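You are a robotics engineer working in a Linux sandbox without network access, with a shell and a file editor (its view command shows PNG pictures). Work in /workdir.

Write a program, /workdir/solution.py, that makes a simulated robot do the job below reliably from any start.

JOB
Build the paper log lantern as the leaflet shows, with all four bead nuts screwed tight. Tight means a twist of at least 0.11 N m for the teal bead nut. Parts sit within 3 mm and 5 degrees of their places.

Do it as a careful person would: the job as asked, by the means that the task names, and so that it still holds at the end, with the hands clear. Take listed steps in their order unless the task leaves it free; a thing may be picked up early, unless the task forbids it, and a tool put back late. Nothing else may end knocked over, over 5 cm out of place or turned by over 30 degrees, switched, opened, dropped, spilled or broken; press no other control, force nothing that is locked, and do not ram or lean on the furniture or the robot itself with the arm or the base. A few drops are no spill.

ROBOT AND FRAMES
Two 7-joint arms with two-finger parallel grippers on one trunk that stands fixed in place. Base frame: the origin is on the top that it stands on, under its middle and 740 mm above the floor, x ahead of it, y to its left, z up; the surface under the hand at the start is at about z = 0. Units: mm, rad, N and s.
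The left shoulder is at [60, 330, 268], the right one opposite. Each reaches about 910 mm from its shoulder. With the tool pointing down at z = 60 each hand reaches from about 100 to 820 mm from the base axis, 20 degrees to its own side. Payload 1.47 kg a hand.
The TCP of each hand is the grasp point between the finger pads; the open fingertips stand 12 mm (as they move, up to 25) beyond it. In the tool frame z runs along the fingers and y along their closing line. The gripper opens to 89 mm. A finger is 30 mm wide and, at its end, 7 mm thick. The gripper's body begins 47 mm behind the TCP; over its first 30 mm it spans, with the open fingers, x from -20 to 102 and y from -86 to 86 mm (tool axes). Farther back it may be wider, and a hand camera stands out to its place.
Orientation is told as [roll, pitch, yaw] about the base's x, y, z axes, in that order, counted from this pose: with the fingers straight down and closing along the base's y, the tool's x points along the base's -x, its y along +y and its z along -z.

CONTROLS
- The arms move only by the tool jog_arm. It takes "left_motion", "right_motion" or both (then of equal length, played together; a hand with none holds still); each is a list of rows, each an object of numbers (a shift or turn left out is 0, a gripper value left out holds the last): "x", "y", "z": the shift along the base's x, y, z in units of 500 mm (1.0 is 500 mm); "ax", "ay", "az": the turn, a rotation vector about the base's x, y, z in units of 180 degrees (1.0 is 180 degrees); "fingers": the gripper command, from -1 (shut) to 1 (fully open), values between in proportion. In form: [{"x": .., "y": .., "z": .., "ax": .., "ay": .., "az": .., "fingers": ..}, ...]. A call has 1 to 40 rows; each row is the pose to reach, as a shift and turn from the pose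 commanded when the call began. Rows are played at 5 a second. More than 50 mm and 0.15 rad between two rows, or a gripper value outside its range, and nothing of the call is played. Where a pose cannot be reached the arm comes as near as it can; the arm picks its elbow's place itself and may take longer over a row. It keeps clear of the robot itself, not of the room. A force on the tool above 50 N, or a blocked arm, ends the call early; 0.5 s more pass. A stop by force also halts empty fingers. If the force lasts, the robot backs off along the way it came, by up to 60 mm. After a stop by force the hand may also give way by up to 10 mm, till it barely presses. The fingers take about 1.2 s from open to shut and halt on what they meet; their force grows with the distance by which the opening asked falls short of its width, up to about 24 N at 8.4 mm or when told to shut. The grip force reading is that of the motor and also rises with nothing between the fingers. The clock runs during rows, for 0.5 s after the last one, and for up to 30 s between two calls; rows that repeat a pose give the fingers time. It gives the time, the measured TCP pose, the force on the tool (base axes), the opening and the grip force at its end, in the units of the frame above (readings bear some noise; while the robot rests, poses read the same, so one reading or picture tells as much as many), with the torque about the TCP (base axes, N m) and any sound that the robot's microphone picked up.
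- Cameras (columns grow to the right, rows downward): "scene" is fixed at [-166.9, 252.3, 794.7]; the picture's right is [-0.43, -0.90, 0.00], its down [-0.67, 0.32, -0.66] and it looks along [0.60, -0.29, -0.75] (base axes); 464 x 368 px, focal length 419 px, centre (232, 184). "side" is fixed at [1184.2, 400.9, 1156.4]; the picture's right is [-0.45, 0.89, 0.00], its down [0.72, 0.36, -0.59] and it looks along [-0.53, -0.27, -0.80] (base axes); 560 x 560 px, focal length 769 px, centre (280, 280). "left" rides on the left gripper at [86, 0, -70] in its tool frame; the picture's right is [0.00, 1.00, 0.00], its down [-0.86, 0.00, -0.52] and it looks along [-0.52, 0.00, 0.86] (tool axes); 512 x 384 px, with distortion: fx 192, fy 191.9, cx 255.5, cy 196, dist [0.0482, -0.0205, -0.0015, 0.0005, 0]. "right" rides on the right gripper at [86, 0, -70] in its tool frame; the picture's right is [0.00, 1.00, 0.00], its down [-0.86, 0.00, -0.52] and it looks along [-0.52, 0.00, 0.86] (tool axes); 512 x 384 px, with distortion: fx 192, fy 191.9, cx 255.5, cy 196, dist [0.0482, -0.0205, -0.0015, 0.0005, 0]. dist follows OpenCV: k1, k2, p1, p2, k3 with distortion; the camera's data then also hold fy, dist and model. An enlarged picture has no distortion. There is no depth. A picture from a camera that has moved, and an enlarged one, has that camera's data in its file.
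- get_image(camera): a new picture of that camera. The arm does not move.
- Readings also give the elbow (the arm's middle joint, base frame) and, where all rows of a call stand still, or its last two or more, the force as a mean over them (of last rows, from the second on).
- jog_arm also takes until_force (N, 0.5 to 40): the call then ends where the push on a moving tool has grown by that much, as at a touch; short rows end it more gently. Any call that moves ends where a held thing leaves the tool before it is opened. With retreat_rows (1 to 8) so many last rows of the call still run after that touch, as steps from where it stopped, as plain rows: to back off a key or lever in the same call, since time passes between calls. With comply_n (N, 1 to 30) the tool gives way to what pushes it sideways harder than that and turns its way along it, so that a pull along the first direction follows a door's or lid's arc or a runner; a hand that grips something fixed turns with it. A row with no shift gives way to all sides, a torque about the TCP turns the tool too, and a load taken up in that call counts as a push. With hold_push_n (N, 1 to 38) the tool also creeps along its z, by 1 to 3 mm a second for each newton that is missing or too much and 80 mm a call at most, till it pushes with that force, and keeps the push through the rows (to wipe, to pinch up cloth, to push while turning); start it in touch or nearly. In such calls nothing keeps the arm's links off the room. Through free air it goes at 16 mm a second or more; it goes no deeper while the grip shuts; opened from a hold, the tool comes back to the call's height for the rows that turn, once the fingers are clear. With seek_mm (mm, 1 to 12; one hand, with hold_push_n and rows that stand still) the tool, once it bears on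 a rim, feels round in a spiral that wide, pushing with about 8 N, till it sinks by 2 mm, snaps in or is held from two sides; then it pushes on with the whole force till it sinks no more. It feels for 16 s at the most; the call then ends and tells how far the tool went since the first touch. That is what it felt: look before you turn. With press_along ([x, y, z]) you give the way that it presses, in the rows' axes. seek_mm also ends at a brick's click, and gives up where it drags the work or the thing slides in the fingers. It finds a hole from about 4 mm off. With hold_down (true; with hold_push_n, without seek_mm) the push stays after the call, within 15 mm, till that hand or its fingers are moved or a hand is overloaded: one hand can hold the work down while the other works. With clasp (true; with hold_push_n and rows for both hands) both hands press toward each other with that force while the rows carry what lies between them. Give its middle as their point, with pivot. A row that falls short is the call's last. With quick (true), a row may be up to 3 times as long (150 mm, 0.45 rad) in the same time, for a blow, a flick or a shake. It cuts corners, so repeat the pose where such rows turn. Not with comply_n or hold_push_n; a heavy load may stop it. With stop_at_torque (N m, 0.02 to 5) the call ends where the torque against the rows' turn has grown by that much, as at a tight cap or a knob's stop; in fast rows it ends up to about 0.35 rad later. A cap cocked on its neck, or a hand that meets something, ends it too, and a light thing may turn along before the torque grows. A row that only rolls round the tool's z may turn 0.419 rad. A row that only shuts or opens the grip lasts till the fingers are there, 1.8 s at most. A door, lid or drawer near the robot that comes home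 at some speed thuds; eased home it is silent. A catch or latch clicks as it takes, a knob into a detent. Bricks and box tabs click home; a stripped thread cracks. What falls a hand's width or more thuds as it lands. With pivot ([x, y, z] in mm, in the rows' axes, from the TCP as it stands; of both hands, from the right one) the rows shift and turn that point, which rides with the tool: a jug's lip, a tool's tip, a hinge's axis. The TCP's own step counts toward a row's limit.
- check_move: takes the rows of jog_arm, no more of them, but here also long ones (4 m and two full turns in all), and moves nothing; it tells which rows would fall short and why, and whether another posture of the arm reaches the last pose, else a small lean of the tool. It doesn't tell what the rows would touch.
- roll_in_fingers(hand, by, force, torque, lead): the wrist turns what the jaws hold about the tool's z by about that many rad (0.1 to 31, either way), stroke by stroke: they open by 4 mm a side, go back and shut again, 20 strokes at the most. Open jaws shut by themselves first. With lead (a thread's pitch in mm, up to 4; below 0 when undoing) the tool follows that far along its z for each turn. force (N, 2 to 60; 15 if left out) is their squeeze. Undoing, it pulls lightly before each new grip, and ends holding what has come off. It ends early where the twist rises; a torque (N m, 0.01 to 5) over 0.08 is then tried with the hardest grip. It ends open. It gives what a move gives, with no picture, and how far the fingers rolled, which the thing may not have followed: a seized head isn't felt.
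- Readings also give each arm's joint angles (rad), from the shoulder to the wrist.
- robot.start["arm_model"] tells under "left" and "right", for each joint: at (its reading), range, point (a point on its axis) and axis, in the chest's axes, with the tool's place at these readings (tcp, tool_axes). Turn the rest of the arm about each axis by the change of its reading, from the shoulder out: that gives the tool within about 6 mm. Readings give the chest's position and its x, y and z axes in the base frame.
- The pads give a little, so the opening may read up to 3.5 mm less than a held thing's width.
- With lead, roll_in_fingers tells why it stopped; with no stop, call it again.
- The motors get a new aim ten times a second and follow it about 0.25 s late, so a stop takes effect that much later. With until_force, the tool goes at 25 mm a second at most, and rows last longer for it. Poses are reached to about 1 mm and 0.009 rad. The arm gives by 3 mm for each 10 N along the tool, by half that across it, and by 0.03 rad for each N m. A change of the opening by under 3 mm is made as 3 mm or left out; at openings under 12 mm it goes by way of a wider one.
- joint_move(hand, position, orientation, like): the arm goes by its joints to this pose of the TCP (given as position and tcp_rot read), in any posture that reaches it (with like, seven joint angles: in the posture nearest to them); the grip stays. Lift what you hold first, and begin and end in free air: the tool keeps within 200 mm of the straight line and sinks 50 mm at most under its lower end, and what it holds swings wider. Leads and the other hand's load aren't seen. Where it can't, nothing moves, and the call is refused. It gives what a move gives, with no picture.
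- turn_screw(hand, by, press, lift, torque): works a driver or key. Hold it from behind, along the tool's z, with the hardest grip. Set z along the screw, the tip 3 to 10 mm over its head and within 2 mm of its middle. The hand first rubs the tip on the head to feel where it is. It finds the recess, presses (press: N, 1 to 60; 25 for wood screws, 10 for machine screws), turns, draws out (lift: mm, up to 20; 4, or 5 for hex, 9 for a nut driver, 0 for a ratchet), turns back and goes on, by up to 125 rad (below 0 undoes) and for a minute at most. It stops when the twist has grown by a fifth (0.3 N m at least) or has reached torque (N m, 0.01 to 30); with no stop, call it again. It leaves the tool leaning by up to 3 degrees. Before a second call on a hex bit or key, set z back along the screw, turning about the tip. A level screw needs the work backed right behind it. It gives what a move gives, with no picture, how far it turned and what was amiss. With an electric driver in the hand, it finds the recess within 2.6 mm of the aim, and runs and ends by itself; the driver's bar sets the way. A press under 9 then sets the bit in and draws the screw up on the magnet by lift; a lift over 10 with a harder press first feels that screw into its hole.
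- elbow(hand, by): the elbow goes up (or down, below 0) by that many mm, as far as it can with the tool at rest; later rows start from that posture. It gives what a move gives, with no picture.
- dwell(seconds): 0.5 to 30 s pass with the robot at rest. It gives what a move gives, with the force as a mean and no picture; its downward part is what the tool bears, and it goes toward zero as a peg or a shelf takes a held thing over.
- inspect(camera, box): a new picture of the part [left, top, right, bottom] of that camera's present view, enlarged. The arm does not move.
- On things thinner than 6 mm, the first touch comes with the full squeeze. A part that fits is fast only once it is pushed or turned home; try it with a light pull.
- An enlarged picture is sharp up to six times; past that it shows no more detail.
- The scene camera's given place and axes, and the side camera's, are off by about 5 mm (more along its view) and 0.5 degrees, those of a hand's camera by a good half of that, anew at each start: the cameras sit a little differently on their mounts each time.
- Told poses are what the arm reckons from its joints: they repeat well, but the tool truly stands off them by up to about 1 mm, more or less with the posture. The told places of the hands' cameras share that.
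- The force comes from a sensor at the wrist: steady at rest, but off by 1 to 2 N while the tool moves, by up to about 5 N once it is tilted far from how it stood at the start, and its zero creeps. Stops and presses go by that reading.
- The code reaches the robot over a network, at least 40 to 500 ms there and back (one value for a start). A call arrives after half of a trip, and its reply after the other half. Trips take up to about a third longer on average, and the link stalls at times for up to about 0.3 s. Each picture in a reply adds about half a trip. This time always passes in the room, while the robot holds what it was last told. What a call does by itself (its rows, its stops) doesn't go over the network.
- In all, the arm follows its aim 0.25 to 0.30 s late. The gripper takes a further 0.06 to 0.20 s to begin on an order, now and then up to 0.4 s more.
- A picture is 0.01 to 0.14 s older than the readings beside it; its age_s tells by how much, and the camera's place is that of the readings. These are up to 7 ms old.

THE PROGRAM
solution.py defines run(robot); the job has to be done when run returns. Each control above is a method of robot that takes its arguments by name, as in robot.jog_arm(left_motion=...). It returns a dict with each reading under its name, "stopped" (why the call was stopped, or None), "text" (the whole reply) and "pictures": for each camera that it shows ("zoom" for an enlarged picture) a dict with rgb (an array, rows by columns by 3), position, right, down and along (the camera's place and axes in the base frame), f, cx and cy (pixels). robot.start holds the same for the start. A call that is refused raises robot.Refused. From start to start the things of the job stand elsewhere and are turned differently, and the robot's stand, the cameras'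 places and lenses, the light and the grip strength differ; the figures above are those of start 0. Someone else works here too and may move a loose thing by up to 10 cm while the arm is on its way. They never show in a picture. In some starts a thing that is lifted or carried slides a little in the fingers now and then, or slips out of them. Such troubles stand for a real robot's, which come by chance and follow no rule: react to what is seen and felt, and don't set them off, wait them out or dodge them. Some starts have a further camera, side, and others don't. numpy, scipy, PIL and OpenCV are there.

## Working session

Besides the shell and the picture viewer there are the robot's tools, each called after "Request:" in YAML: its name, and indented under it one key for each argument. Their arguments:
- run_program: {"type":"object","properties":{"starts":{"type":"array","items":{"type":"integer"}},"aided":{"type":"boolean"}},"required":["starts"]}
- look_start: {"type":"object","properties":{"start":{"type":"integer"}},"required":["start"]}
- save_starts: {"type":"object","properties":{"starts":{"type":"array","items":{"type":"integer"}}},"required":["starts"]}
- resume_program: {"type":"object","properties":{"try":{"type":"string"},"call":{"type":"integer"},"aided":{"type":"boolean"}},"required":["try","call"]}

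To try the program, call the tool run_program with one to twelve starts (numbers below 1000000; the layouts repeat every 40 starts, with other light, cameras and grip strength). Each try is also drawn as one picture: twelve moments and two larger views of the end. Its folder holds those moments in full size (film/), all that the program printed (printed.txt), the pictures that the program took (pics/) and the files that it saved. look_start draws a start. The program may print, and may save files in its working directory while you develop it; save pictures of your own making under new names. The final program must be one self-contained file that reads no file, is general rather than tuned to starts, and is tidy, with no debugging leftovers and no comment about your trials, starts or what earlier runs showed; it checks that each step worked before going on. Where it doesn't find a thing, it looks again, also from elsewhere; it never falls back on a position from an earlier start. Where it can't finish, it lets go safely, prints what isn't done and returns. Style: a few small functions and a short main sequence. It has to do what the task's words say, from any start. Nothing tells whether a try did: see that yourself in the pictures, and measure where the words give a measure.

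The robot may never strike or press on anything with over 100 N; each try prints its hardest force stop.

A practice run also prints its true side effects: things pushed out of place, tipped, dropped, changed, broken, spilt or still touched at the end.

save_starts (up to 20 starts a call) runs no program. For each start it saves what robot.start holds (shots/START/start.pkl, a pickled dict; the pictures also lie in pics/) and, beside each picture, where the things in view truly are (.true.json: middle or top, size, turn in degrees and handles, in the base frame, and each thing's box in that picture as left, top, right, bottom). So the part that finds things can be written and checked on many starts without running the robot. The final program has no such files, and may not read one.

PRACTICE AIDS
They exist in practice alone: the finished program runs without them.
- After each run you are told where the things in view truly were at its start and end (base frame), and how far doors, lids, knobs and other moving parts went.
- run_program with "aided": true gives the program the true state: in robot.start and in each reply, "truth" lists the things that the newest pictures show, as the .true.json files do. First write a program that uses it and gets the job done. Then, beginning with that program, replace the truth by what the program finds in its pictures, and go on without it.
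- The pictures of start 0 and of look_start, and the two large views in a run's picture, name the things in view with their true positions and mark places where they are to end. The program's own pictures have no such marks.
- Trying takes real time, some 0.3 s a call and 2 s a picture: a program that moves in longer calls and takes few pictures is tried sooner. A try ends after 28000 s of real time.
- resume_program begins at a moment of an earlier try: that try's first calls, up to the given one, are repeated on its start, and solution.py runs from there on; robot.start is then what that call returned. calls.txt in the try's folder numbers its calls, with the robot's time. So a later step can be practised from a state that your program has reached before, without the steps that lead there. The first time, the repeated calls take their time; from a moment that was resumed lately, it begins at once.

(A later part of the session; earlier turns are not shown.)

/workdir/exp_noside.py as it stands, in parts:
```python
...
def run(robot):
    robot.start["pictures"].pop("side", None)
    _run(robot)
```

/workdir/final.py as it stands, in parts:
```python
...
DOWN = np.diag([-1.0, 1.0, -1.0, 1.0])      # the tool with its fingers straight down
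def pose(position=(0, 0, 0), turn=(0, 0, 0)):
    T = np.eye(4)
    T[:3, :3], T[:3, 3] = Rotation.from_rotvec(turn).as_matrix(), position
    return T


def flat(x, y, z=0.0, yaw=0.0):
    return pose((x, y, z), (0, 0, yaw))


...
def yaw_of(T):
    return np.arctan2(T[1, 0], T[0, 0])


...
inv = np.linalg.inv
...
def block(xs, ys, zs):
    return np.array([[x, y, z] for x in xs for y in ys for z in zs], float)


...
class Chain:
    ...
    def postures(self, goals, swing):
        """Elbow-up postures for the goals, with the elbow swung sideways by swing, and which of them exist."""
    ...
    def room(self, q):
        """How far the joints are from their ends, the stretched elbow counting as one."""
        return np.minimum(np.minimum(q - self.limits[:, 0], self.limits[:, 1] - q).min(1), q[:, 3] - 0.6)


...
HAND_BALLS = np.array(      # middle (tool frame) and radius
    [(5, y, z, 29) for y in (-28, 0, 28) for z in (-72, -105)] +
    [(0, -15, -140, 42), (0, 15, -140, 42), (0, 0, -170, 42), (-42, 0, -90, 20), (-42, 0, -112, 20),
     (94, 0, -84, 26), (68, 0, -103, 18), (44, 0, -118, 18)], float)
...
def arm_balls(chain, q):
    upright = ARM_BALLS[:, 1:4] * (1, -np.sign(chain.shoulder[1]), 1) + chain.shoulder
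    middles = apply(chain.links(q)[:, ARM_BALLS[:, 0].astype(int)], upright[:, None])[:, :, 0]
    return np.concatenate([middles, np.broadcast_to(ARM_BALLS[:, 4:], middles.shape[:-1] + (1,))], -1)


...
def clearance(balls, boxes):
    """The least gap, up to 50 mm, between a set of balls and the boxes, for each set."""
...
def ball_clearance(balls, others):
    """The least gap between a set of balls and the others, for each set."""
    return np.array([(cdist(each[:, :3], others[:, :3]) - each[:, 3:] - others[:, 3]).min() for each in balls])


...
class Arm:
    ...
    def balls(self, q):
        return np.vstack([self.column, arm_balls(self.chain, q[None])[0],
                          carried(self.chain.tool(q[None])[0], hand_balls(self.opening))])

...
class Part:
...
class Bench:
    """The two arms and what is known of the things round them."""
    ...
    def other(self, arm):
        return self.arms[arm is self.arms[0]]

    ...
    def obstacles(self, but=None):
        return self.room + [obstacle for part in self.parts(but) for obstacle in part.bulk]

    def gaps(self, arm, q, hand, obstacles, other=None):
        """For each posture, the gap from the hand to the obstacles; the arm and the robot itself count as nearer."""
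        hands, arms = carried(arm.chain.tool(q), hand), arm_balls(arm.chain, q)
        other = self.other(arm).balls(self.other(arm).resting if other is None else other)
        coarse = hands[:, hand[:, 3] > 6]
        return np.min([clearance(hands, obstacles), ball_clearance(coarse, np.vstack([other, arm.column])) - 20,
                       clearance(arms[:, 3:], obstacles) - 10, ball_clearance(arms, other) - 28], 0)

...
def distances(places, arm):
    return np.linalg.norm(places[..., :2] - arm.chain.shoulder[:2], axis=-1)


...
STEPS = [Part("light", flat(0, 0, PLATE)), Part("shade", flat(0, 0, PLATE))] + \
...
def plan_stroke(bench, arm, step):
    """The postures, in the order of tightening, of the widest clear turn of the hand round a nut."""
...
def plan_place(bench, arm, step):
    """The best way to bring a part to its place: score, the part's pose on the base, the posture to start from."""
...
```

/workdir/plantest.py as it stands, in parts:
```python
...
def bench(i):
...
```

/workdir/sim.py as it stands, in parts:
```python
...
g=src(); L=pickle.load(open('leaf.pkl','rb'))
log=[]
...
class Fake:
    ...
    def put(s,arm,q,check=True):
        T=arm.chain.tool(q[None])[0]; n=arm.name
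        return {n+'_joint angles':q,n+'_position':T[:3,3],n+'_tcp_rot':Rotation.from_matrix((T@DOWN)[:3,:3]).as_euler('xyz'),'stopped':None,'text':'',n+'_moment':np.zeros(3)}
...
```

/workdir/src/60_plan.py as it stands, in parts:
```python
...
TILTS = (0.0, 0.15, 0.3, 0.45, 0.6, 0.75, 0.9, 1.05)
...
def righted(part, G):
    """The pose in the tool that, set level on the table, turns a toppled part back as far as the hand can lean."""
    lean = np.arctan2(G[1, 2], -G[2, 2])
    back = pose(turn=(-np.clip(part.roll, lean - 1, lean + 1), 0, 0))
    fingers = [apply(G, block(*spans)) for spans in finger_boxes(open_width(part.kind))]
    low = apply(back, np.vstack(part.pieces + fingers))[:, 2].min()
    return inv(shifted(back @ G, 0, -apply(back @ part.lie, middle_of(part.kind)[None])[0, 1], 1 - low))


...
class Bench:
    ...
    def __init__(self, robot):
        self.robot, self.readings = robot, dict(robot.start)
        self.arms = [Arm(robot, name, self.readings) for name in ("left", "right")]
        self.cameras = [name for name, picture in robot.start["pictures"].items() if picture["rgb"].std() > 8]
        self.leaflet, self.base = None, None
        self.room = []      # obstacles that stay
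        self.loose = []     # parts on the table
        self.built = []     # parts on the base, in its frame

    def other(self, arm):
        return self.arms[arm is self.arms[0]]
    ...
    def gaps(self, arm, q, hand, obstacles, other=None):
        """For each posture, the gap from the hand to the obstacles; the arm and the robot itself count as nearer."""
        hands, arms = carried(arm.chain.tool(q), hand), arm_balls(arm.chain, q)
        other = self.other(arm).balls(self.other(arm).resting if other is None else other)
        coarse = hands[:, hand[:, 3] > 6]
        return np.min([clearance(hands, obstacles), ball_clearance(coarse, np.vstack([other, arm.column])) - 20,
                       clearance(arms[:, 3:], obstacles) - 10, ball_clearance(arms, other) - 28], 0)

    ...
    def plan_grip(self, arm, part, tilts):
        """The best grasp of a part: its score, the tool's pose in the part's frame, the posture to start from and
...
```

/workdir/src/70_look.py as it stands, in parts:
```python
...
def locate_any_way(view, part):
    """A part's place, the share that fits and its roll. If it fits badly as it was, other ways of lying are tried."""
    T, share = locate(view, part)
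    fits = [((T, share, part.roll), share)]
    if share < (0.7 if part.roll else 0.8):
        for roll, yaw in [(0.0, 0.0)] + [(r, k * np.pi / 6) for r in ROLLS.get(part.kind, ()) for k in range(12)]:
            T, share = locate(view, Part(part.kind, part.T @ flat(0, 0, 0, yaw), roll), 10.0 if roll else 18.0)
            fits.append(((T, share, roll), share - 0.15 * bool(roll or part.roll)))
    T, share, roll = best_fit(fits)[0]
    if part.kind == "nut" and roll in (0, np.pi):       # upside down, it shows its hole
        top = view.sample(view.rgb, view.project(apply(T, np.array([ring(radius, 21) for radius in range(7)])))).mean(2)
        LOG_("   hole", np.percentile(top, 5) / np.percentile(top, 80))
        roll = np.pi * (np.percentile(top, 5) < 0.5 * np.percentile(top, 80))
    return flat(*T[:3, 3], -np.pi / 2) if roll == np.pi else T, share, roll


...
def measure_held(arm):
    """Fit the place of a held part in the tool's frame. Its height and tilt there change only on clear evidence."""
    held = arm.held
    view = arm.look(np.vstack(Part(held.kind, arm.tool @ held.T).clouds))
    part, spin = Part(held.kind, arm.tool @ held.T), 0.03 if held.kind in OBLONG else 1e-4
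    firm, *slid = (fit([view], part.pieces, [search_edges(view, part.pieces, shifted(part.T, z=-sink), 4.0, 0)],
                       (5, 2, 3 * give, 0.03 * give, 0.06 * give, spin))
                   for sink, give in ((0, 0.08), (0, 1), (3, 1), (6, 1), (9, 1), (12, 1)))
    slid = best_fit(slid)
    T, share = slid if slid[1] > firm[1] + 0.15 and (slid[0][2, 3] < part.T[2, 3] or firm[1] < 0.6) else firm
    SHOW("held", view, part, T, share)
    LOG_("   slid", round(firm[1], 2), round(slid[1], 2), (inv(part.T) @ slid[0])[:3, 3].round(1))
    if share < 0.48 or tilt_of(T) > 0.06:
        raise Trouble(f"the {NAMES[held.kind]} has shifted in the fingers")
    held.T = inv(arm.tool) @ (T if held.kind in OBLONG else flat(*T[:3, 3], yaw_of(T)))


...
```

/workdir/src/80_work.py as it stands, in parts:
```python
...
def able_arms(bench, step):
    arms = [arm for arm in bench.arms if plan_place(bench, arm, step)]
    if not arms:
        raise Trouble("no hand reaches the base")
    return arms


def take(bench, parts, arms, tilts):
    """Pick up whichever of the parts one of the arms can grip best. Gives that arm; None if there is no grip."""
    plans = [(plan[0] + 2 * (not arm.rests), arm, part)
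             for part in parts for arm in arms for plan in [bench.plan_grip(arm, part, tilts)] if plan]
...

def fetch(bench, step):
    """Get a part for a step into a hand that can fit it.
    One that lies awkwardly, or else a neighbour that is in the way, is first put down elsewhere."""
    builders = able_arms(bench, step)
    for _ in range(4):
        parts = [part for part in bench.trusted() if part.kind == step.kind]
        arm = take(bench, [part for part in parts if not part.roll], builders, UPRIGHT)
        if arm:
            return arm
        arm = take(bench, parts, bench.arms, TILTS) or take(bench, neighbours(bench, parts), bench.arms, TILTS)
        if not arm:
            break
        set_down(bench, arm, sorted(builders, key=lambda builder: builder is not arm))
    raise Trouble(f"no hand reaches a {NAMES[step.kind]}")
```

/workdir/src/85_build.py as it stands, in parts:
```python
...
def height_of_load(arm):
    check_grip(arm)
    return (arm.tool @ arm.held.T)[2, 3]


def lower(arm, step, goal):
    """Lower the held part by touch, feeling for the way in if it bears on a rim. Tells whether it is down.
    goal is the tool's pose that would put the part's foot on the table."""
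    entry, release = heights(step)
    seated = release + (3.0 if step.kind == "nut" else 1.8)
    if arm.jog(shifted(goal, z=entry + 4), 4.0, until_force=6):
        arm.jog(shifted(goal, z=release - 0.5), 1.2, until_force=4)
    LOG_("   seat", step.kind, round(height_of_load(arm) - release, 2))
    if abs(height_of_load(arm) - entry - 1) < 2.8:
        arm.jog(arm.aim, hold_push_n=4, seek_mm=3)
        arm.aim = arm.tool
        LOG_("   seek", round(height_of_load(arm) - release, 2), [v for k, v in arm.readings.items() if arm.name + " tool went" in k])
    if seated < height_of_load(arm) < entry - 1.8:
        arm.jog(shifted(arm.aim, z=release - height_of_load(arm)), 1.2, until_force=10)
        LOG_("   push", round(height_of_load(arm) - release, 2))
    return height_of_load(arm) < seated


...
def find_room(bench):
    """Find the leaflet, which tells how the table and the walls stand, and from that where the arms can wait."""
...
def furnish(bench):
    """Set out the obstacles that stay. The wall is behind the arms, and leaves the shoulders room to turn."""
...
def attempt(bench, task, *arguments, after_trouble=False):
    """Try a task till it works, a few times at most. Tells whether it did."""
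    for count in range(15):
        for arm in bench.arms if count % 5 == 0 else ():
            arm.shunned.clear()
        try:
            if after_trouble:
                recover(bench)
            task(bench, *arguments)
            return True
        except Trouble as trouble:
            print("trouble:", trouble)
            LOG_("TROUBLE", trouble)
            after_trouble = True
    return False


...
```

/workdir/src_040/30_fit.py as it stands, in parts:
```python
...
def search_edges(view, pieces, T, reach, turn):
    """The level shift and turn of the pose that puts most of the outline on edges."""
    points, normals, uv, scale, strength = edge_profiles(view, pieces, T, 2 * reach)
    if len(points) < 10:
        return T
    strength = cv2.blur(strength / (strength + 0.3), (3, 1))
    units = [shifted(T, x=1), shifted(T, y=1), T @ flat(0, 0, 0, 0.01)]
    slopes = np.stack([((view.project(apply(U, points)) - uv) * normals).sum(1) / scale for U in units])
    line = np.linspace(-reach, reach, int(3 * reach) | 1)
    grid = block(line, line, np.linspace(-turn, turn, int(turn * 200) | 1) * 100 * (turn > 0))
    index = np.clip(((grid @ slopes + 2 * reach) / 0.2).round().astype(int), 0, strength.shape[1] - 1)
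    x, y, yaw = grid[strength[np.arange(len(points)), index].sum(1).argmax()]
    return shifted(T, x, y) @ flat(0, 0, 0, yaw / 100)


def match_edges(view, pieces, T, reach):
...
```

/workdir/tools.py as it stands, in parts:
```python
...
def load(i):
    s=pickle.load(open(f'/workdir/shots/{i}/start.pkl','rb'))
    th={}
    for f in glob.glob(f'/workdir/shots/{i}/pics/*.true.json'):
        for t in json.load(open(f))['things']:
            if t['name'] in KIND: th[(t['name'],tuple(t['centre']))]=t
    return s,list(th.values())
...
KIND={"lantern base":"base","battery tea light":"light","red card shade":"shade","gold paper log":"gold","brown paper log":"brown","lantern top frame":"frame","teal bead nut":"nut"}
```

```bash
cd /workdir && awk 'NR>921 && NR<1010' runs/045_start2031/trace.txt | grep -v "TRUTH\|locate nut[12].*share=0.[0-7]" | cut -c1-200
```

```text
  [1403.4] l jog_arm 10 rows to [-20.6   8.8 148.3] f=None  ->  p=[347.7, 26.0, 177.1] r=[0.0, -0.148, -0.401] F=[-0.7, -0.7, 1.1] M=[0.11, -0.06, 0.0] w=27.6/27.9 
  [1405.3] l joint_move   ->  p=[377.9, 111.2, 110.4] r=[-0.059, 0.401, 0.323] F=[-0.4, -0.7, 0.8] M=[0.12, -0.09, -0.03] w=27.6/27.8 
  [1406.7] l joint_move   ->  p=[425.6, 147.9, 108.8] r=[0.007, 0.998, 1.054] F=[0.8, -1.6, 0.8] M=[0.26, 0.03, -0.21] w=27.6/28.0 
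  [1411.8] l jog_arm 12 rows to [-46.3 -80.2 -59.4] f=None {'until_force': 6} ->  p=[378.5, 67.9, 49.1] r=[0.007, 0.998, 1.054] F=[0.6, -1.4, 1.2] M=[0.28, 0.0, -0.18] w=27.6/28.4 
  [1415.8] l jog_arm 17 rows to [-16.8 -29.1 -21.6] f=None {'until_force': 4} ->  p=[362.0, 38.4, 27.2] r=[0.007, 0.998, 1.052] F=[0.7, -1.8, 0.9] M=[0.27, 0.03, -0.22] w=27.6/27.8 
  [1417.2] l jog_arm 2 rows to [0. 0. 0.] f=None  ->  p=[362.2, 38.6, 27.2] r=[-0.007, 1.002, 1.042] F=[0.7, -1.8, 1.0] M=[0.28, 0.02, -0.23] w=35.2/0.1 
  [1419.9] l jog_arm 10 rows to [ 63.1 109.3  81. ] f=None  ->  p=[425.1, 147.8, 108.7] r=[-0.007, 1.002, 1.042] F=[0.6, -1.7, 0.7] M=[0.24, 0.04, -0.2] w=35.2/0.0 
FETCH nut left [354.6865699   25.33714957] 0.0 1
  [1421.2] l jog_arm 2 rows to [0. 0. 0.] f=None  ->  p=[425.1, 147.6, 108.5] r=[-0.007, 1.002, 1.042] F=[0.6, -1.7, 0.6] M=[0.22, 0.04, -0.2] w=35.2/0.1 
  [1424.0] l joint_move   ->  p=[354.6, 25.3, 177.6] r=[-0.002, -0.002, 1.306] F=[-0.5, -0.4, 1.2] M=[0.06, -0.04, -0.01] w=35.2/0.1 
  [1425.4] l jog_arm 2 rows to [0. 0. 0.] f=None  ->  p=[354.9, 25.4, 177.6] r=[0.0, -0.002, 1.306] F=[-0.5, -0.6, 1.3] M=[0.1, -0.04, -0.01] w=35.2/0.0 
  [1426.9] l jog_arm 4 rows to [  3. -18. -80.] f=None  ->  p=[357.9, 7.5, 97.4] r=[0.002, -0.002, 1.306] F=[-0.1, -0.1, 1.2] M=[0.01, 0.01, -0.01] w=35.2/0.1 
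  #156 locate nut share=0.54 at [359.7   9.9  -0. ] yaw=-0.0 moved [ 2.03  2.59 -0.  ] [ 0. -0. -0.]
  #157 locate nut share=0.52 at [359.7   9.9  -0. ] yaw=-0.0 moved [ 2.02  2.57 -0.  ] [ 0. -0. -0.]
  #162 locate nut2.18 share=0.85 at [356.6   5.   -0. ] yaw=-64.4 moved [ 1.47 -2.05 -0.  ] [-0.   0.  -4.4]
TROUBLE the bead nut lies otherwise than it seemed
  [1435.1] l jog_arm 10 rows to [ 0.   0.  92.1] f=None  ->  p=[357.7, 8.1, 190.3] r=[-0.002, -0.002, 1.306] F=[-0.2, -0.7, 1.2] M=[0.1, -0.01, -0.01] w=35.2/0.1 
FETCH nut left [356.64858053   5.03555851] 2.18 8
  [1436.5] l jog_arm 2 rows to [0. 0. 0.] f=None  ->  p=[357.9, 8.1, 190.1] r=[0.0, -0.002, 1.306] F=[-0.5, -0.8, 1.1] M=[0.11, -0.05, -0.01] w=35.2/0.0 
  [1438.0] l joint_move   ->  p=[342.4, -11.7, 177.0] r=[-0.002, -0.152, 0.848] F=[-0.4, -0.7, 1.3] M=[0.07, -0.01, 0.0] w=35.2/0.0 
  [1439.5] l joint_move   ->  p=[342.4, -11.5, 177.1] r=[-0.004, -0.15, 0.852] F=[-0.6, -0.5, 1.4] M=[0.05, -0.04, 0.0] w=35.2/0.1 
  [1441.1] l joint_move   ->  p=[342.4, -11.5, 177.1] r=[-0.004, -0.15, 0.852] F=[-0.7, -0.7, 1.5] M=[0.07, -0.05, 0.0] w=35.2/0.1 
  [1442.7] l joint_move   ->  p=[342.4, -11.5, 177.0] r=[-0.004, -0.15, 0.852] F=[-0.6, -0.7, 1.5] M=[0.08, -0.04, 0.0] w=35.2/0.1 
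  [1444.4] l jog_arm 2 rows to [0. 0. 0.] f=None  ->  p=[342.4, -11.5, 177.0] r=[-0.004, -0.15, 0.852] F=[-0.3, -0.6, 1.4] M=[0.07, 0.0, 0.0] w=50.0/0.1 
  [1445.8] l jog_arm 4 rows to [  7.9   9.  -79.1] f=None  ->  p=[349.9, -2.2, 97.5] r=[-0.002, -0.15, 0.852] F=[-0.2, 0.2, 1.1] M=[-0.05, 0.02, 0.0] w=50.0/0.0 
  #164 locate nut share=0.48 at [362.2  10.    0. ] yaw=-64.4 moved [-2.06  7.11  0.  ] [-0. -0. -0.]
  [1452.6] l jog_arm 2 rows to [  3.6   3.7 -29.7] f=None  ->  p=[353.4, 1.2, 68.1] r=[0.0, -0.15, 0.843] F=[-0.6, -0.3, 0.8] M=[0.03, -0.05, -0.01] w=50.0/0.2 
  [1455.4] l jog_arm 11 rows to [  4.    4.5 -39.6] f=None {'until_force': 5} ->  p=[357.7, 6.1, 27.9] r=[0.0, -0.15, 0.843] F=[-0.5, -0.4, 1.3] M=[0.04, -0.03, 0.0] w=50.0/0.0 
  [1457.1] l jog_arm 2 rows to [0. 0. 0.] f=None  ->  p=[357.7, 6.3, 28.9] r=[0.0, -0.15, 0.843] F=[-0.3, -0.5, 1.6] M=[0.04, 0.0, 0.0] w=27.6/27.7 
  [1459.9] l jog_arm 11 rows to [-14.9 -16.7 148.3] f=None  ->  p=[342.0, -11.2, 176.6] r=[0.0, -0.15, 0.841] F=[-0.2, -0.3, 1.2] M=[0.02, 0.02, 0.0] w=27.6/27.5 
  [1461.9] l joint_move   ->  p=[372.4, 89.5, 112.8] r=[0.295, 0.365, 0.979] F=[0.0, -0.5, 0.9] M=[0.1, -0.05, -0.05] w=27.6/28.1 
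  [1463.5] l joint_move   ->  p=[425.8, 148.8, 108.3] r=[0.005, 0.997, 1.049] F=[0.8, -1.8, 1.2] M=[0.29, 0.02, -0.22] w=27.6/28.1 
  [1468.5] l jog_arm 12 rows to [-46.3 -80.2 -59.4] f=None {'until_force': 6} ->  p=[378.6, 68.3, 49.4] r=[0.003, 0.997, 1.049] F=[1.1, -1.8, 0.9] M=[0.27, 0.07, -0.27] w=27.6/27.5 
  [1472.8] l jog_arm 17 rows to [-16.8 -29.1 -21.6] f=None {'until_force': 4} ->  p=[362.3, 38.5, 27.7] r=[0.003, 0.997, 1.049] F=[0.6, -2.1, 0.9] M=[0.29, 0.03, -0.23] w=27.6/28.0 
  [1474.0] l jog_arm 2 rows to [0. 0. 0.] f=None  ->  p=[363.0, 39.0, 27.9] r=[0.003, 0.997, 1.049] F=[0.8, -1.9, 0.9] M=[0.28, 0.04, -0.24] w=35.2/0.0 
  [1476.6] l jog_arm 10 rows to [ 63.1 109.3  81. ] f=None  ->  p=[425.2, 148.3, 108.5] r=[0.003, 0.995, 1.049] F=[0.8, -1.8, 0.7] M=[0.23, 0.06, -0.23] w=35.2/0.1 
FETCH nut left [354.6865699   25.33714957] 0.0 1
  [1477.9] l jog_arm 2 rows to [0. 0. 0.] f=None  ->  p=[425.3, 148.3, 108.5] r=[0.003, 0.996, 1.049] F=[1.0, -2.1, 0.7] M=[0.26, 0.07, -0.27] w=35.2/0.1 
  [1480.8] l joint_move   ->  p=[354.4, 25.9, 178.1] r=[0.0, -0.005, 1.307] F=[-0.1, -0.2, 1.4] M=[0.02, 0.02, -0.01] w=35.2/0.0 
TROUBLE the bead nut is gone from its place
  [1482.4] l jog_arm 2 rows to [0. 0. 0.] f=None  ->  p=[354.5, 26.1, 178.0] r=[0.002, -0.003, 1.307] F=[-0.2, -0.2, 1.3] M=[0.03, 0.0, -0.01] w=35.2/0.2 
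  [1486.0] l joint_move   ->  p=[199.9, 40.2, 190.7] r=[-0.003, 0.0, -3.065] F=[-0.2, -0.6, 1.3] M=[0.08, 0.0, 0.0] w=35.2/0.1 
  #169 locate base share=0.64 at [208.2 -26.2   0. ] yaw=141.1 moved [-0.96 -0.86  0.  ] [-0.   0.   0.1]
  #170 locate nut share=0.11 at [198.7  35.2  84. ] yaw=141.1 moved [-1.15  5.16  0.  ] [-0.  0.  0.]
   CONFIRM nut 0 0.11 5.3
  #171 locate nut share=0.09 at [203.9  39.2  87. ] yaw=141.1 moved [-2.61 -1.27 -0.  ] [ 0.  0. -0.]
   CONFIRM nut 3 0.09 2.9
  #172 locate nut share=0.13 at [202.   34.9  90. ] yaw=141.1 moved [-3.85  3.31  0.  ] [-0. -0.  0.]
   CONFIRM nut 6 0.13 5.1
  [1489.5] l joint_move   ->  p=[398.4, 291.2, 305.1] r=[0.0, -0.007, -2.66] F=[-0.3, -0.8, 1.1] M=[0.12, -0.01, -0.01] w=35.2/0.1 
  [1491.6] l joint_move   ->  p=[258.6, 580.8, 420.0] r=[0.002, 0.002, -2.241] F=[0.2, -0.8, 0.6] M=[0.11, 0.06, -0.01] w=35.2/0.1 
  [1495.2] l joint_move   ->  p=[378.7, 344.7, 419.9] r=[0.0, 0.001, -1.899] F=[0.0, -0.4, 1.2] M=[0.06, 0.03, -0.01] w=35.2/0.1 
  [1497.4] l joint_move   ->  p=[280.1, 101.1, 419.7] r=[-0.002, 0.005, -1.55] F=[-0.2, -0.7, 1.0] M=[0.1, 0.01, -0.01] w=35.2/0.0 
FETCH nut left [335.50923035   2.46752155] 0.0 1
  [1499.0] l jog_arm 2 rows to [0. 0. 0.] f=None  ->  p=[280.0, 101.1, 419.7] r=[-0.002, 0.004, -1.55] F=[-0.2, -0.6, 0.9] M=[0.08, 0.0, -0.01] w=35.2/0.2 
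  [1501.0] l joint_move   ->  p=[335.6, 3.0, 177.3] r=[-0.002, 0.003, -2.091] F=[-0.2, -1.1, 0.9] M=[0.15, -0.01, -0.01] w=35.2/0.1 
  [1502.5] l jog_arm 2 rows to [0. 0. 0.] f=None  ->  p=[335.4, 2.9, 177.5] r=[0.002, 0.001, -2.091] F=[-0.5, -0.6, 1.1] M=[0.09, -0.05, -0.01] w=35.2/0.0 
  [1503.9] l jog_arm 4 rows to [  0.  -3. -80.] f=None  ->  p=[335.4, -0.9, 97.6] r=[0.0, 0.001, -2.091] F=[-0.1, -0.3, 1.0] M=[0.03, 0.02, -0.01] w=35.2/0.1 
  #173 locate nut share=0.58 at [333.2  -1.6   0. ] yaw=0.0 moved [-2.3  -1.08  0.  ] [0. 0. 0.]
  #174 locate nut share=0.56 at [333.3  -1.7   0. ] yaw=0.0 moved [-2.24 -1.18  0.  ] [0. 0. 0.]
   hole 0.21515860634425374
TROUBLE the bead nut lies otherwise than it seemed
  [1511.0] l jog_arm 10 rows to [ 0.   0.  92.1] f=None  ->  p=[335.3, -0.1, 190.1] r=[0.002, 0.001, -2.091] F=[0.1, 0.0, 1.2] M=[0.01, 0.05, -0.01] w=35.2/0.0 
TROUBLE no hand reaches a bead nut
TROUBLE no hand reaches a bead nut
TROUBLE no hand reaches a bead nut
TROUBLE no hand reaches a bead nut
```

```bash
cd /workdir && grep -n "locate base\|FETCH\|twists\|TROUBLE\|leaflet" runs/045_start169/trace.txt | cut -c1-140 | awk 'NR<8 || NR>38' | head -60; cat > t41.py <<'E'
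from sim import *
s,th=load(169); f=Fake(s); b=f.b=Bench(f); b.leaflet=L[9]; furnish(b)
print(b.leaflet[:2,3].round(),np.degrees(yaw_of(b.leaflet)),[a.chain.shoulder.round() for a in b.arms])
b.base=Part('base',flat(310,276,0,np.radians(-141))); b.built=STEPS[:13]
for a in b.arms: b.readings.update(f.put(a,a.resting)); a.aim=a.tool
for st in STEPS[11:]:
    for a in b.arms:
        p=(b.base.T@st.T)[:3,3]; 
        q,found=a.chain.postures(np.array([b.base.T @ st.T @ flat(0, 0, 30, yaw) @ DOWN for yaw in (0, 3)]),0.)
        qq=np.c_[np.tile(q[found.argmax(), :6], (25, 1)), np.linspace(-2.4, 2.4, 25) * a.chain.signs[6]]
        print(a.name,p.round(),distances(p,a).round(),found,a.chain.room(q).round(2),len(plan_stroke(b,a,st)),bool(plan_place(b,a,st)),b.gaps(a,qq,HAND_BALLS,b.obstacles()).round())
E
python t41.py
```

```text
1:leaflet 6.11797022819519
7:  #1 locate base share=0.64 at [319.7 265.7   0. ] yaw=44.0 moved [ 1.65 -3.73  0.  ] [ 0. -0. -1.]
9:  #2 locate base share=0.67 at [322.9 269.3   0. ] yaw=44.0 moved [4.83 0.35 0.  ] [ 0. -0. -0.]
11:  #3 locate base share=0.64 at [318.  267.9   0. ] yaw=44.1 moved [-4.51  2.4   0.  ] [-0.   0.   0.1]
17:  #4 locate base share=0.73 at [321.3 270.3  -0. ] yaw=44.1 moved [ 1.99  1.27 -0.  ] [ 0. -0. -0.]
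19:  #5 locate base share=0.75 at [323.9 266.6  -0. ] yaw=44.0 moved [-0.67 -4.51 -0.  ] [-0.  -0.  -0.2]
21:  #6 locate base share=0.80 at [318.9 268.2  -0. ] yaw=44.2 moved [-2.5  4.6 -0. ] [0.  0.  0.2]
221:FETCH brown left [191.88308287 135.19862385] 0.0 1
234:  #50 locate base share=0.76 at [309.8 273.6  -0. ] yaw=42.2 moved [-0.03 -0.2  -0.  ] [-0.   0.   0.1]
245:  #52 locate base share=0.73 at [310.  273.7   0. ] yaw=42.3 moved [ 0.37 -0.1   0.  ] [-0.   0.   0.2]
248:FETCH gold left [415.88308287 391.19862385] 0.0 1
261:  #55 locate base share=0.78 at [309.5 273.4  -0. ] yaw=42.3 moved [-0.31 -0.05 -0.  ] [-0.  -0.   0.1]
274:  #57 locate base share=0.69 at [309.6 273.2  -0. ] yaw=42.4 moved [-0.2  -0.39 -0.  ] [-0.  -0.   0.2]
277:FETCH gold left [400.88308287 343.19862385] 0.0 1
289:  #60 locate base share=0.74 at [309.5 273.7   0. ] yaw=42.2 moved [-0.08  0.15  0.  ] [-0.  0. -0.]
300:  #62 locate base share=0.69 at [309.7 273.5  -0. ] yaw=42.3 moved [-0.18 -0.3  -0.  ] [-0.   0.   0.2]
303:FETCH brown right [ 35.88308287 153.19862385] 0.0 1
324:  #65 locate base share=0.68 at [310.7 273.1   0. ] yaw=42.2 moved [ 0.24 -1.02  0.  ] [ 0.   0.  -0.1]
335:  #67 locate base share=0.72 at [310.6 272.7   0. ] yaw=42.2 moved [-0.31 -0.33  0.  ] [-0.  0. -0.]
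338:FETCH brown left [253.88308287 400.19862385] 0.0 8
356:FETCH brown left [372.07907013 462.52125562] 0.0 1
366:TROUBLE the fingers did not shut on the brown log
369:FETCH brown left [371.74333221 462.56247762] 0.0 1
383:  #72 locate base share=0.73 at [310.  273.4   0. ] yaw=42.1 moved [-0.03  0.86  0.  ] [-0.   0.  -0.1]
394:  #74 locate base share=0.78 at [310.3 273.    0. ] yaw=42.0 moved [-0.09 -0.61  0.  ] [-0.  -0.  -0.2]
397:FETCH frame left [431.88308287 122.19862385] 0.0 1
410:  #77 locate base share=0.80 at [309.5 273.5   0. ] yaw=41.9 moved [-0.43  0.83  0.  ] [ 0.  -0.  -0.3]
421:  #79 locate base share=0.56 at [309.2 273.1  -0. ] yaw=42.2 moved [-0.34  0.3  -0.  ] [0.  0.  0.2]
424:FETCH nut left [335.88308287  59.19862385] 0.0 1
438:  #82 locate base share=0.67 at [309.7 273.8  -0. ] yaw=42.2 moved [ 0.77  0.19 -0.  ] [ 0.  -0.   0.1]
522:   twists 0.0 9.9 [0.11, 0.1, 0.15, 0.21]
525:  #84 locate base share=0.65 at [307.8 275.5  -0. ] yaw=39.5 moved [-0.12  2.69 -0.  ] [-0.   0.  -2.7]
526:  #85 locate base share=0.64 at [307.8 275.5  -0. ] yaw=39.5 moved [-0.11  2.69 -0.  ] [-0.   0.  -2.7]
527:  #86 locate base share=0.63 at [307.8 275.5  -0. ] yaw=39.5 moved [-0.66  2.6  -0.  ] [-0.   0.   8.8]
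528:  #87 locate base share=0.39 at [308.2 276.1   0. ] yaw=43.2 moved [1.07 2.69 0.  ] [  0.    0.  -10.4]
529:  #88 locate base share=0.65 at [307.8 275.5  -0. ] yaw=39.5 moved [-0.11  2.69 -0.  ] [-0.   0.  -2.7]
532:FETCH nut left [584.88308287 299.19862385] 0.0 1
554:  #99 locate base share=0.59 at [308.4 275.6   0. ] yaw=39.9 moved [ 0.46 -0.48  0.  ] [-0.  -0.   0.4]
637:   twists -0.01 7.3 [0.2, 0.14, 0.22]
640:  #101 locate base share=0.57 at [310.  277.1  -0. ] yaw=38.6 moved [ 2.15  0.15 -0.  ] [ 0.  -0.  -1.2]
641:  #102 locate base share=0.56 at [310.  277.1  -0. ] yaw=38.6 moved [ 2.16  0.14 -0.  ] [ 0.  -0.  -1.2]
642:  #103 locate base share=0.57 at [310.  277.1  -0. ] yaw=38.6 moved [ 2.09  0.57 -0.  ] [ 0.  -0.  10.2]
643:  #104 locate base share=0.31 at [310.1 275.5  -0. ] yaw=40.9 moved [ 0.96 -1.32 -0.  ] [ -0.   -0.  -10.4]
644:  #105 locate base share=0.56 at [310.  277.1  -0. ] yaw=38.6 moved [ 2.15  0.14 -0.  ] [ 0.  -0.  -1.2]
647:TROUBLE no hand reaches the base
649:TROUBLE no hand reaches the base
651:TROUBLE no hand reaches the base
653:TROUBLE no hand reaches the base
655:TROUBLE no hand reaches the base
657:TROUBLE no hand reaches the base
659:TROUBLE no hand reaches the base
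661:TROUBLE no hand reaches the base
663:TROUBLE no hand reaches the base
665:TROUBLE no hand reaches the base
667:TROUBLE no hand reaches the base
669:TROUBLE no hand reaches the base
671:TROUBLE no hand reaches the base
673:TROUBLE no hand reaches the base
675:TROUBLE no hand reaches the base
[506.  36.] -130.0 [array([ 60., 330., 268.]), array([  60., -330.,  268.])]
left [303. 210.  84.] 271.0 [ True  True] [0.28 0.28] 25 True [33. 33. 30. 27. 25. 23. 23. 23. 24. 25. 26. 29. 31. 35. 38. 40. 40. 38.
 35. 31. 28. 26. 24. 23. 23.]
right [303. 210.  84.] 592.0 [ True  True] [1.06 0.52] 25 True [23. 23. 24. 25. 26. 28. 31. 33. 33. 33. 30. 27. 25. 23. 23. 23. 24. 25.
 26. 28. 31. 35. 38. 40. 39.]
left [317. 342.  84.] 257.0 [ True  True] [0.23 0.24] 25 True [35. 39. 40. 39. 37. 34. 31. 28. 25. 24. 23. 23. 23. 24. 26. 28. 30. 33.
 33. 33. 30. 28. 25. 24. 23.]
right [317. 342.  84.] 720.0 [False False] [-0.2 -0.2] 0 False [23. 24. 25. 24. 28. 32. 36. 39. 39. 39. 36. 33. 29. 27. 25. 23. 23. 23.
 23. 24. 26. 28. 31. 33. 33.]
left [376. 269.  84.] 322.0 [ True  True] [0.44 0.44] 25 True [32. 29. 27. 25. 24. 23. 23. 23. 25. 27. 29. 32. 36. 39. 40. 40. 37. 34.
 30. 28. 26. 24. 23. 23. 23.]
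right [376. 269.  84.] 677.0 [ True  True] [0.51 0.46] 25 True [24. 26. 28. 31. 33. 33. 33. 30. 28. 26. 24. 23. 23. 23. 24. 26. 28. 31.
 34. 38. 39. 40. 38. 35. 31.]
left [244. 283.  84.] 190.0 [False False] [0.04 0.04] 0 False [34. 33. 30. 28. 26. 24. 23. 23. 23. 24. 26. 28. 31. 33. 33. 33. 30. 28.
 26. 24. 23. 23. 23. 24. 26.]
right [244. 283.  84.] 640.0 [ True  True] [0.79 0.65] 17 True [  7.   7.   7.  -3.  -6. -12. -12.  -6.   5.   7.   7.   7.   7.   7.
   7.   7.   7.   7.   7.   7.   7.   7.   7.   7.   7.]
```

```bash
cd /workdir && cat > t41.py <<'E'
from sim import *
s,th=load(169); s['pictures'].pop('side',None); f=Fake(s); f.get_image=lambda camera: s; b=f.b=Bench(f); find_room(b)
print(b.leaflet[:2,3].round(),np.degrees(yaw_of(b.leaflet)),L[9][:2,3],np.degrees(yaw_of(L[9])),[a.resting.round(2) for a in b.arms])
b.loose=[]
b.base=Part('base',flat(310,277,0,np.radians(38.6))); b.built=STEPS[:13]
for a in b.arms: b.readings.update(f.put(a,a.resting)); a.aim=a.tool
for st in STEPS[13:14]:
    for a in b.arms:
        p=(b.base.T@st.T)[:3,3]; 
        q,found=a.chain.postures(np.array([b.base.T @ st.T @ flat(0, 0, 30, yaw) @ DOWN for yaw in (0, 3)]),0.)
        qq=np.c_[np.tile(q[found.argmax(), :6], (25, 1)), np.linspace(-2.4, 2.4, 25) * a.chain.signs[6]]
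        print(a.name,p.round(),distances(p,a).round(),found,q.round(2),a.chain.room(q).round(2),len(plan_stroke(b,a,st)),bool(plan_place(b,a,st)),b.gaps(a,qq,HAND_BALLS,b.obstacles()).round())
        ab=arm_balls(a.chain,qq[:1]); print([round(float(clearance(ab[:,3:],[o])[0])) for o in b.obstacles()[:12]], ball_clearance(ab,b.other(a).balls(b.other(a).resting)))
print(a.chain.limits)
E
python t41.py; sed -n 636,652p runs/045_start169/trace.txt | cut -c1-250
```

```text
[507.  55.] -133.88653134617084 [506.  36.] -130.0 [array([-2.  , -0.28, -0.  ,  1.78, -0.  ,  1.65,  0.  ]), array([ 0.4 , -0.67, -0.  ,  2.06, -0.  ,  1.75,  0.  ])]
left [244. 284.  84.] 190.0 [False False] [[ 0.24 -1.01 -0.    3.12 -0.    1.04 -2.23]
 [ 0.24 -1.01  0.    3.12  0.    1.04  0.78]] [0.04 0.04] 0 False [33. 34. 31. 28. 26. 24. 23. 23. 23. 24. 25. 28. 30. 33. 33. 33. 30. 28.
 26. 24. 23. 23. 23. 24. 25.]
[50, 50, 50, 50, 50, 50, 50, 50, 50, 50, 50, 50] [401.49985287]
right [244. 284.  84.] 641.0 [ True  True] [[ 1.28  0.7  -0.    1.38  0.    1.06 -2.54]
 [ 1.28  0.7  -0.    1.38  0.    1.06  0.75]] [0.52 0.78] 17 False [  6.   6.   6.  -3.  -7. -13. -12.  -6.   5.   6.   6.   6.   6.   6.
   6.   6.   6.   6.   6.   6.   6.   6.   6.   6.   6.]
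[50, 50, 50, 50, 50, 50, 50, 50, 50, 50, 50, 50] [33.67167245]
[[-3.05433  3.05433]
 [-2.02458  2.05949]
 [-3.05433  3.05433]
 [-0.05236  3.15905]
 [-3.05433  3.05433]
 [-1.65806  3.10669]
 [-3.05433  3.05433]]
  [990.4] l jog_arm 3 rows to [ 0.   0.  -0.5] f=None  ->  p=[302.9, 209.4, 112.7] r=[-0.005, 0.0, -1.711] F=[-3.7, 1.8, 7.3] M=[-0.07, 0.06, 0.21] w=24.0/28.2 
   twists -0.01 7.3 [0.2, 0.14, 0.22]
  [992.3] l jog_arm 2 rows to [0. 0. 0.] f=None  ->  p=[302.9, 209.4, 112.7] r=[-0.005, 0.0, -1.712] F=[-0.1, 0.5, -0.4] M=[-0.07, -0.03, -0.01] w=33.3/0.0 
  [994.8] l jog_arm 9 rows to [ 0.   0.  80.1] f=None  ->  p=[302.5, 210.4, 190.3] r=[-0.002, 0.0, -1.719] F=[-0.3, 0.6, -0.8] M=[-0.09, -0.06, -0.01] w=33.6/0.1 
  #101 locate base share=0.57 at [310.  277.1  -0. ] yaw=38.6 moved [ 2.15  0.15 -0.  ] [ 0.  -0.  -1.2]
  #102 locate base share=0.56 at [310.  277.1  -0. ] yaw=38.6 moved [ 2.16  0.14 -0.  ] [ 0.  -0.  -1.2]
  #103 locate base share=0.57 at [310.  277.1  -0. ] yaw=38.6 moved [ 2.09  0.57 -0.  ] [ 0.  -0.  10.2]
  #104 locate base share=0.31 at [310.1 275.5  -0. ] yaw=40.9 moved [ 0.96 -1.32 -0.  ] [ -0.   -0.  -10.4]
  #105 locate base share=0.56 at [310.  277.1  -0. ] yaw=38.6 moved [ 2.15  0.14 -0.  ] [ 0.  -0.  -1.2]
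  #106 locate nut share=0.98 at [302.5 210.1  84. ] yaw=38.6 moved [-0.6  -0.67  0.  ] [-0. -0.  0.]
   CONFIRM nut 0 0.98 0.9
TROUBLE no hand reaches the base
   TRUTH [('tern base', [310.0, 275.0, 48.0], -141.0, 0), ('tea light', [310.0, 276.0, 32.0], -69.0, 0), ('ard shade', [311.0, 276.0, 44.0], 106.0, 0), ('paper log', [340.0, 239.0, 54.0], -142.0, 0), ('paper log', [281.0, 312.0, 54.0], -142.0, 0), ('
TROUBLE no hand reaches the base
   TRUTH [('tern base', [310.0, 275.0, 48.0], -141.0, 0), ('tea light', [310.0, 276.0, 32.0], -69.0, 0), ('ard shade', [311.0, 276.0, 44.0], 106.0, 0), ('paper log', [340.0, 239.0, 54.0], -142.0, 0), ('paper log', [281.0, 312.0, 54.0], -142.0, 0), ('
TROUBLE no hand reaches the base
   TRUTH [('tern base', [310.0, 275.0, 48.0], -141.0, 0), ('tea light', [310.0, 276.0, 32.0], -69.0, 0), ('ard shade', [311.0, 276.0, 44.0], 106.0, 0), ('paper log', [340.0, 239.0, 54.0], -142.0, 0), ('paper log', [281.0, 312.0, 54.0], -142.0, 0), ('
```

```bash
cd /workdir && cp -r src src_045 && python - <<'E'
from tools import *
L=pickle.load(open('leaf.pkl','rb'))
out=[]
for i in range(40):
    s,th=load(i); b=[t for t in th if KIND[t['name']]=='base'][0]; c=np.array(b['centre'][:2])
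    d=[np.hypot(*(c-(60,y))) for y in (330,-330)]
    out.append((round(min(d)),round(max(d)),i,c.round().tolist(),(np.linalg.inv(L[i])@np.r_[c,0,1])[:2].round().tolist()))
for o in sorted(out): print(o)
E
```

```text
(174, 685, 33, [234.0, 333.0], [39.0, -380.0])
(179, 616, 23, [226.0, 263.0], [-55.0, -316.0])
(180, 626, 21, [230.0, 272.0], [0.0, -390.0])
(184, 740, 7, [234.0, 389.0], [-52.0, -425.0])
(203, 625, 1, [252.0, 265.0], [-61.0, -270.0])
(219, 602, 18, [259.0, 238.0], [94.0, -289.0])
(237, 625, 37, [284.0, 254.0], [-98.0, -270.0])
(239, 641, 2, [291.0, -268.0], [1.0, -305.0])
(245, 491, 26, [211.0, 137.0], [83.0, -327.0])
(246, 643, 38, [298.0, -267.0], [50.0, -288.0])
(264, 479, 11, [222.0, -121.0], [29.0, -292.0])
(268, 652, 9, [321.0, 268.0], [-59.0, -291.0])
(274, 586, 5, [303.0, 203.0], [59.0, -257.0])
(278, 525, 8, [272.0, -150.0], [34.0, -290.0])
(326, 380, 31, [184.0, -29.0], [-23.0, -370.0])
(390, 595, 12, [407.0, 153.0], [3.0, -429.0])
(397, 538, 13, [384.0, 100.0], [58.0, -376.0])
(425, 552, 15, [413.0, 94.0], [37.0, -362.0])
(438, 586, 20, [442.0, 115.0], [-8.0, -375.0])
(442, 591, 16, [447.0, 117.0], [-39.0, -383.0])
(443, 567, 0, [436.0, 95.0], [30.0, -363.0])
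(443, 602, 19, [453.0, 126.0], [5.0, -370.0])
(446, 605, 17, [457.0, 126.0], [-47.0, -394.0])
(448, 605, 36, [458.0, 125.0], [8.0, -385.0])
(468, 536, 39, [436.0, 52.0], [-10.0, -312.0])
(475, 569, 10, [460.0, 74.0], [-18.0, -334.0])
(483, 523, 4, [439.0, 31.0], [-36.0, -257.0])
(485, 676, 32, [517.0, 168.0], [-35.0, -428.0])
(486, 648, 29, [507.0, 139.0], [15.0, -415.0])
(487, 628, 24, [499.0, 119.0], [-49.0, -379.0])
(493, 520, 27, [444.0, 21.0], [-10.0, -281.0])
(493, 529, 3, [450.0, 28.0], [-32.0, -272.0])
(493, 529, 25, [450.0, 28.0], [0.0, -288.0])
(493, 529, 28, [450.0, 28.0], [48.0, -288.0])
(496, 548, 35, [463.0, 41.0], [-13.0, -301.0])
(497, 555, 22, [468.0, 46.0], [22.0, -306.0])
(498, 570, 6, [477.0, 58.0], [53.0, -310.0])
(511, 633, 14, [519.0, 106.0], [-53.0, -366.0])
(514, 537, 30, [469.0, 18.0], [-91.0, -254.0])
(514, 538, 34, [469.0, 19.0], [-19.0, -287.0])
```

```bash
cd /workdir && python - <<'E'
import re
def sub(f,a,b,n=1):
    s=open('src/'+f).read(); assert s.count(a)==n,(f,a,s.count(a)); open('src/'+f,'w').write(s.replace(a,b))
sub('30_fit.py','''    line = np.linspace(-reach, reach, int(3 * reach) | 1)
    grid = block(line, line, np.linspace(-turn, turn, int(turn * 200) | 1) * 100 * (turn > 0))
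    index = np.clip(((grid @ slopes + 2 * reach) / 0.2).round().astype(int), 0, strength.shape[1] - 1)
    x, y, yaw = grid[strength[np.arange(len(points)), index].sum(1).argmax()]
    return''','''    line = np.linspace(-reach, reach, int(3 * reach) | 1)
    grid, scores = block(line, line, np.linspace(-turn, turn, int(turn * 200) | 1) * 100 * (turn > 0)), []
    for some in np.array_split(grid, len(grid) // 500 + 1):
        index = np.clip(((some @ slopes + 2 * reach) / 0.2).round().astype(int), 0, strength.shape[1] - 1)
        scores.append(strength[np.arange(len(points)), index].sum(1))
    x, y, yaw = grid[np.concatenate(scores).argmax()]
    return''')
sub('70_look.py','''                   for sink, give in ((0, 0.08), (0, 1), (3, 1), (6, 1), (9, 1), (12, 1)))''',
'''                   for sink, give in [(0, 0.08)] + [(sink, 1) for sink in (0, 3, -3, 6, -6, 9, 12)])''')
sub('70_look.py','''    return flat(*T[:3, 3], -np.pi / 2) if roll == np.pi else T, share, roll''',
'''    return flat(*T[:3, 3], yaw_of(part.T)) if roll == np.pi else T, share, roll''')
sub('60_plan.py','''    """The pose in the tool that, set level on the table, turns a toppled part back as far as the hand can lean."""
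    lean = np.arctan2(G[1, 2], -G[2, 2])
    back = pose(turn=(-np.clip(part.roll, lean - 1, lean + 1), 0, 0))
''','''    """The pose in the tool that, set level on the table, turns a toppled part back as far as the hand can lean.
    One that would tip over again from there is only turned onto its side."""
    left = max(0.0, part.roll - np.arctan2(G[1, 2], -G[2, 2]) - 1)
    back = pose(turn=((max(left, 1.57) if left > 0.8 else left) - part.roll, 0, 0))
''')
sub('60_plan.py','''        return np.min([clearance(hands, obstacles), ball_clearance(coarse, np.vstack([other, arm.column])) - 20,
                       clearance(arms[:, 3:], obstacles) - 10, ball_clearance(arms, other) - 28], 0)''',
'''        own = np.minimum(ball_clearance(coarse, np.vstack([other, arm.column])), ball_clearance(arms, other) - 8)
        return np.min([clearance(hands, obstacles), clearance(arms[:, 3:], obstacles) - 10, own - self.shyness], 0)''')
sub('60_plan.py','''        self.built = []     # parts on the base, in its frame
''','''        self.built = []     # parts on the base, in its frame
        self.shyness = 20   # the gap that an arm keeps from the robot itself
''')
sub('85_build.py','''    """Try a task till it works, a few times at most. Tells whether it did."""
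    for count in range(15):
        for arm in bench.arms if count % 5 == 0 else ():
            arm.shunned.clear()
''','''    """Try a task till it works, a few times at most, with less and less room to spare. Tells whether it did."""
    for count in range(15):
        bench.shyness = 20 - 7 * (count // 5)
        for arm in bench.arms if count % 5 == 0 else ():
            arm.shunned.clear()
''')
sub('80_work.py','''def fetch(bench, step):''','''def face_hands(bench, part):
    """A round part that is upside down can be taken from any side. Count as its front the one that suits best."""
    turns, scores = [part.T @ flat(0, 0, 0, yaw) for yaw in np.arange(8) * np.pi / 4], []
    for part.T in turns:
        scores.append(max((bench.plan_grip(arm, part, TILTS) or [-99])[0] for arm in bench.arms))
    part.T = turns[np.argmax(scores)]


def fetch(bench, step):''')
sub('80_work.py','''        if arm:
            return arm
        arm = take(bench, parts''','''        if arm:
            return arm
        for part in parts:
            if part.roll == np.pi:
                face_hands(bench, part)
        arm = take(bench, parts''')
sub('85_build.py','''    seated = release + (3.0 if step.kind == "nut" else 1.8)
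''','''    rim, seated = (release + 1.2, release + 3) if step.kind == "nut" else (entry - 1.8, release + 1.8)
''')
sub('85_build.py','''    if abs(height_of_load(arm) - entry - 1) < 2.8:''','''    if rim < height_of_load(arm) < entry + 3.8:''')
sub('85_build.py','''    if seated < height_of_load(arm) < entry - 1.8:''','''    if seated < height_of_load(arm) < rim:''')
E
cat > t42.py <<'E'
from sim import *
rng=np.random.default_rng(0)
for i in (9,5,8,11):
    s,th=load(i); f=Fake(s); b=f.b=Bench(f); t=[t for t in th if KIND[t['name']]=='base'][0]; bad={20:0,13:0,6:0}; N=14
    for k in range(N):
        b.leaflet=L[i]@flat(*rng.uniform(-15,15,2),0,rng.uniform(-.06,.06)); furnish(b)
        b.base=Part('base',flat(*(t['centre'][:2]+rng.uniform(-25,25,2)),0,np.radians(t['yaw'])+rng.uniform(-.4,.1))); b.built=STEPS[:11]
        st=min(STEPS[11:],key=lambda st:min(distances((b.base.T@st.T)[:3,3],a) for a in b.arms))
        for sh in bad:
            b.shyness=sh
            if any(plan_place(b,a,st) for a in b.arms): break
            bad[sh]+=1
        else: print('  ',[round(float(distances((b.base.T@st.T)[:3,3],a))) for a in b.arms])
        b.shyness=20
    print(i,bad,N,flush=True)
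E
time python t42.py
```

```text
9 {20: 5, 13: 3, 6: 0} 14
5 {20: 0, 13: 0, 6: 0} 14
8 {20: 0, 13: 0, 6: 0} 14
11 {20: 0, 13: 0, 6: 0} 14
real	1m3.078s
user	1m2.617s
sys	0m0.118s
```

```bash
cd /workdir && cat > t43.py <<'E'
from sim import *
import sys
for C in (260.,290.):
  g['CRAMPED']=C
  for i in eval(sys.argv[1]):
    s,th=load(i); f=Fake(s); b=f.b=Bench(f); b.leaflet=L[i]; log.clear()
    for t in th:
        p=Part(KIND[t['name']],flat(*t['centre'][:2],0,np.radians(t['yaw']))); b.loose.append(p); p.trust=1
    furnish(b)
    for a in b.arms: b.readings.update(f.put(a,a.q)); a.aim=a.tool
    g["missing"]=lambda b:[]
    attempt(b,withdraw); ok=attempt(b,prepare)
    print(C,i,ok,b.base and (b.base.T[:2,3].round(),(inv(b.leaflet)@b.base.T)[:2,3].round(),[round(float(distances(b.base.T[:3,3],a))) for a in b.arms]),[a[1:] for a in log if a[0]!='FETCH'][:2],flush=True)
E
(python t43.py '[33,23,21,7,1,18,37]' > /tmp/a.txt & python t43.py '[2,26,38,11,9,5,8]' > /tmp/b.txt; wait); cat /tmp/a.txt /tmp/b.txt
```

```text
260.0 33 True (array([438., 537.]), array([-250., -380.]), [431, 946]) []
260.0 23 True (array([ 481., -221.]), array([ 450., -105.]), [694, 434]) []
260.0 21 True (array([449., 689.]), array([-450., -530.]), [530, 1091]) []
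260.0 7 True (array([636., 515.]), array([-425., -230.]), [605, 1023]) []
260.0 1 True (array([442., 654.]), array([-450.,  -80.]), [501, 1056]) []
260.0 18 True (array([491., 599.]), array([-325., -380.]), [508, 1024]) []
260.0 37 True (array([ 349., -294.]), array([ 450., -205.]), [688, 291]) []
290.0 33 True (array([438., 537.]), array([-250., -380.]), [431, 946]) []
290.0 23 True (array([ 481., -221.]), array([ 450., -105.]), [694, 434]) []
290.0 21 True (array([449., 689.]), array([-450., -530.]), [530, 1091]) []
290.0 7 True (array([636., 515.]), array([-425., -230.]), [605, 1023]) []
290.0 1 True (array([442., 654.]), array([-450.,  -80.]), [501, 1056]) []
290.0 18 True (array([491., 599.]), array([-325., -380.]), [508, 1024]) []
290.0 37 True (array([ 374., -294.]), array([ 450., -180.]), [699, 316]) []
260.0 2 True (array([ 414., -710.]), array([ 400., -530.]), [1098, 519]) []
260.0 26 True (array([283., 645.]), array([-425., -255.]), [386, 1000]) []
260.0 38 True (array([ 409., -721.]), array([ 450., -530.]), [1107, 524]) []
260.0 11 True (array([ 222., -121.]), array([  29., -292.]), [479, 264]) []
260.0 9 True (array([321., 268.]), array([ -59., -291.]), [268, 652]) []
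260.0 5 True (array([303., 203.]), array([  59., -257.]), [274, 586]) []
260.0 8 True (array([ 272., -150.]), array([  34., -290.]), [525, 278]) []
290.0 2 True (array([ 414., -710.]), array([ 400., -530.]), [1098, 519]) []
290.0 26 True (array([283., 645.]), array([-425., -255.]), [386, 1000]) []
290.0 38 True (array([ 409., -721.]), array([ 450., -530.]), [1107, 524]) []
290.0 11 True (array([ 384., -517.]), array([ 425., -130.]), [907, 374]) []
290.0 9 True (array([293., 606.]), array([-300., -530.]), [361, 965]) []
290.0 5 True (array([375., 521.]), array([-200., -455.]), [368, 907]) []
290.0 8 True (array([ 457., -566.]), array([ 450., -105.]), [980, 462]) []
```

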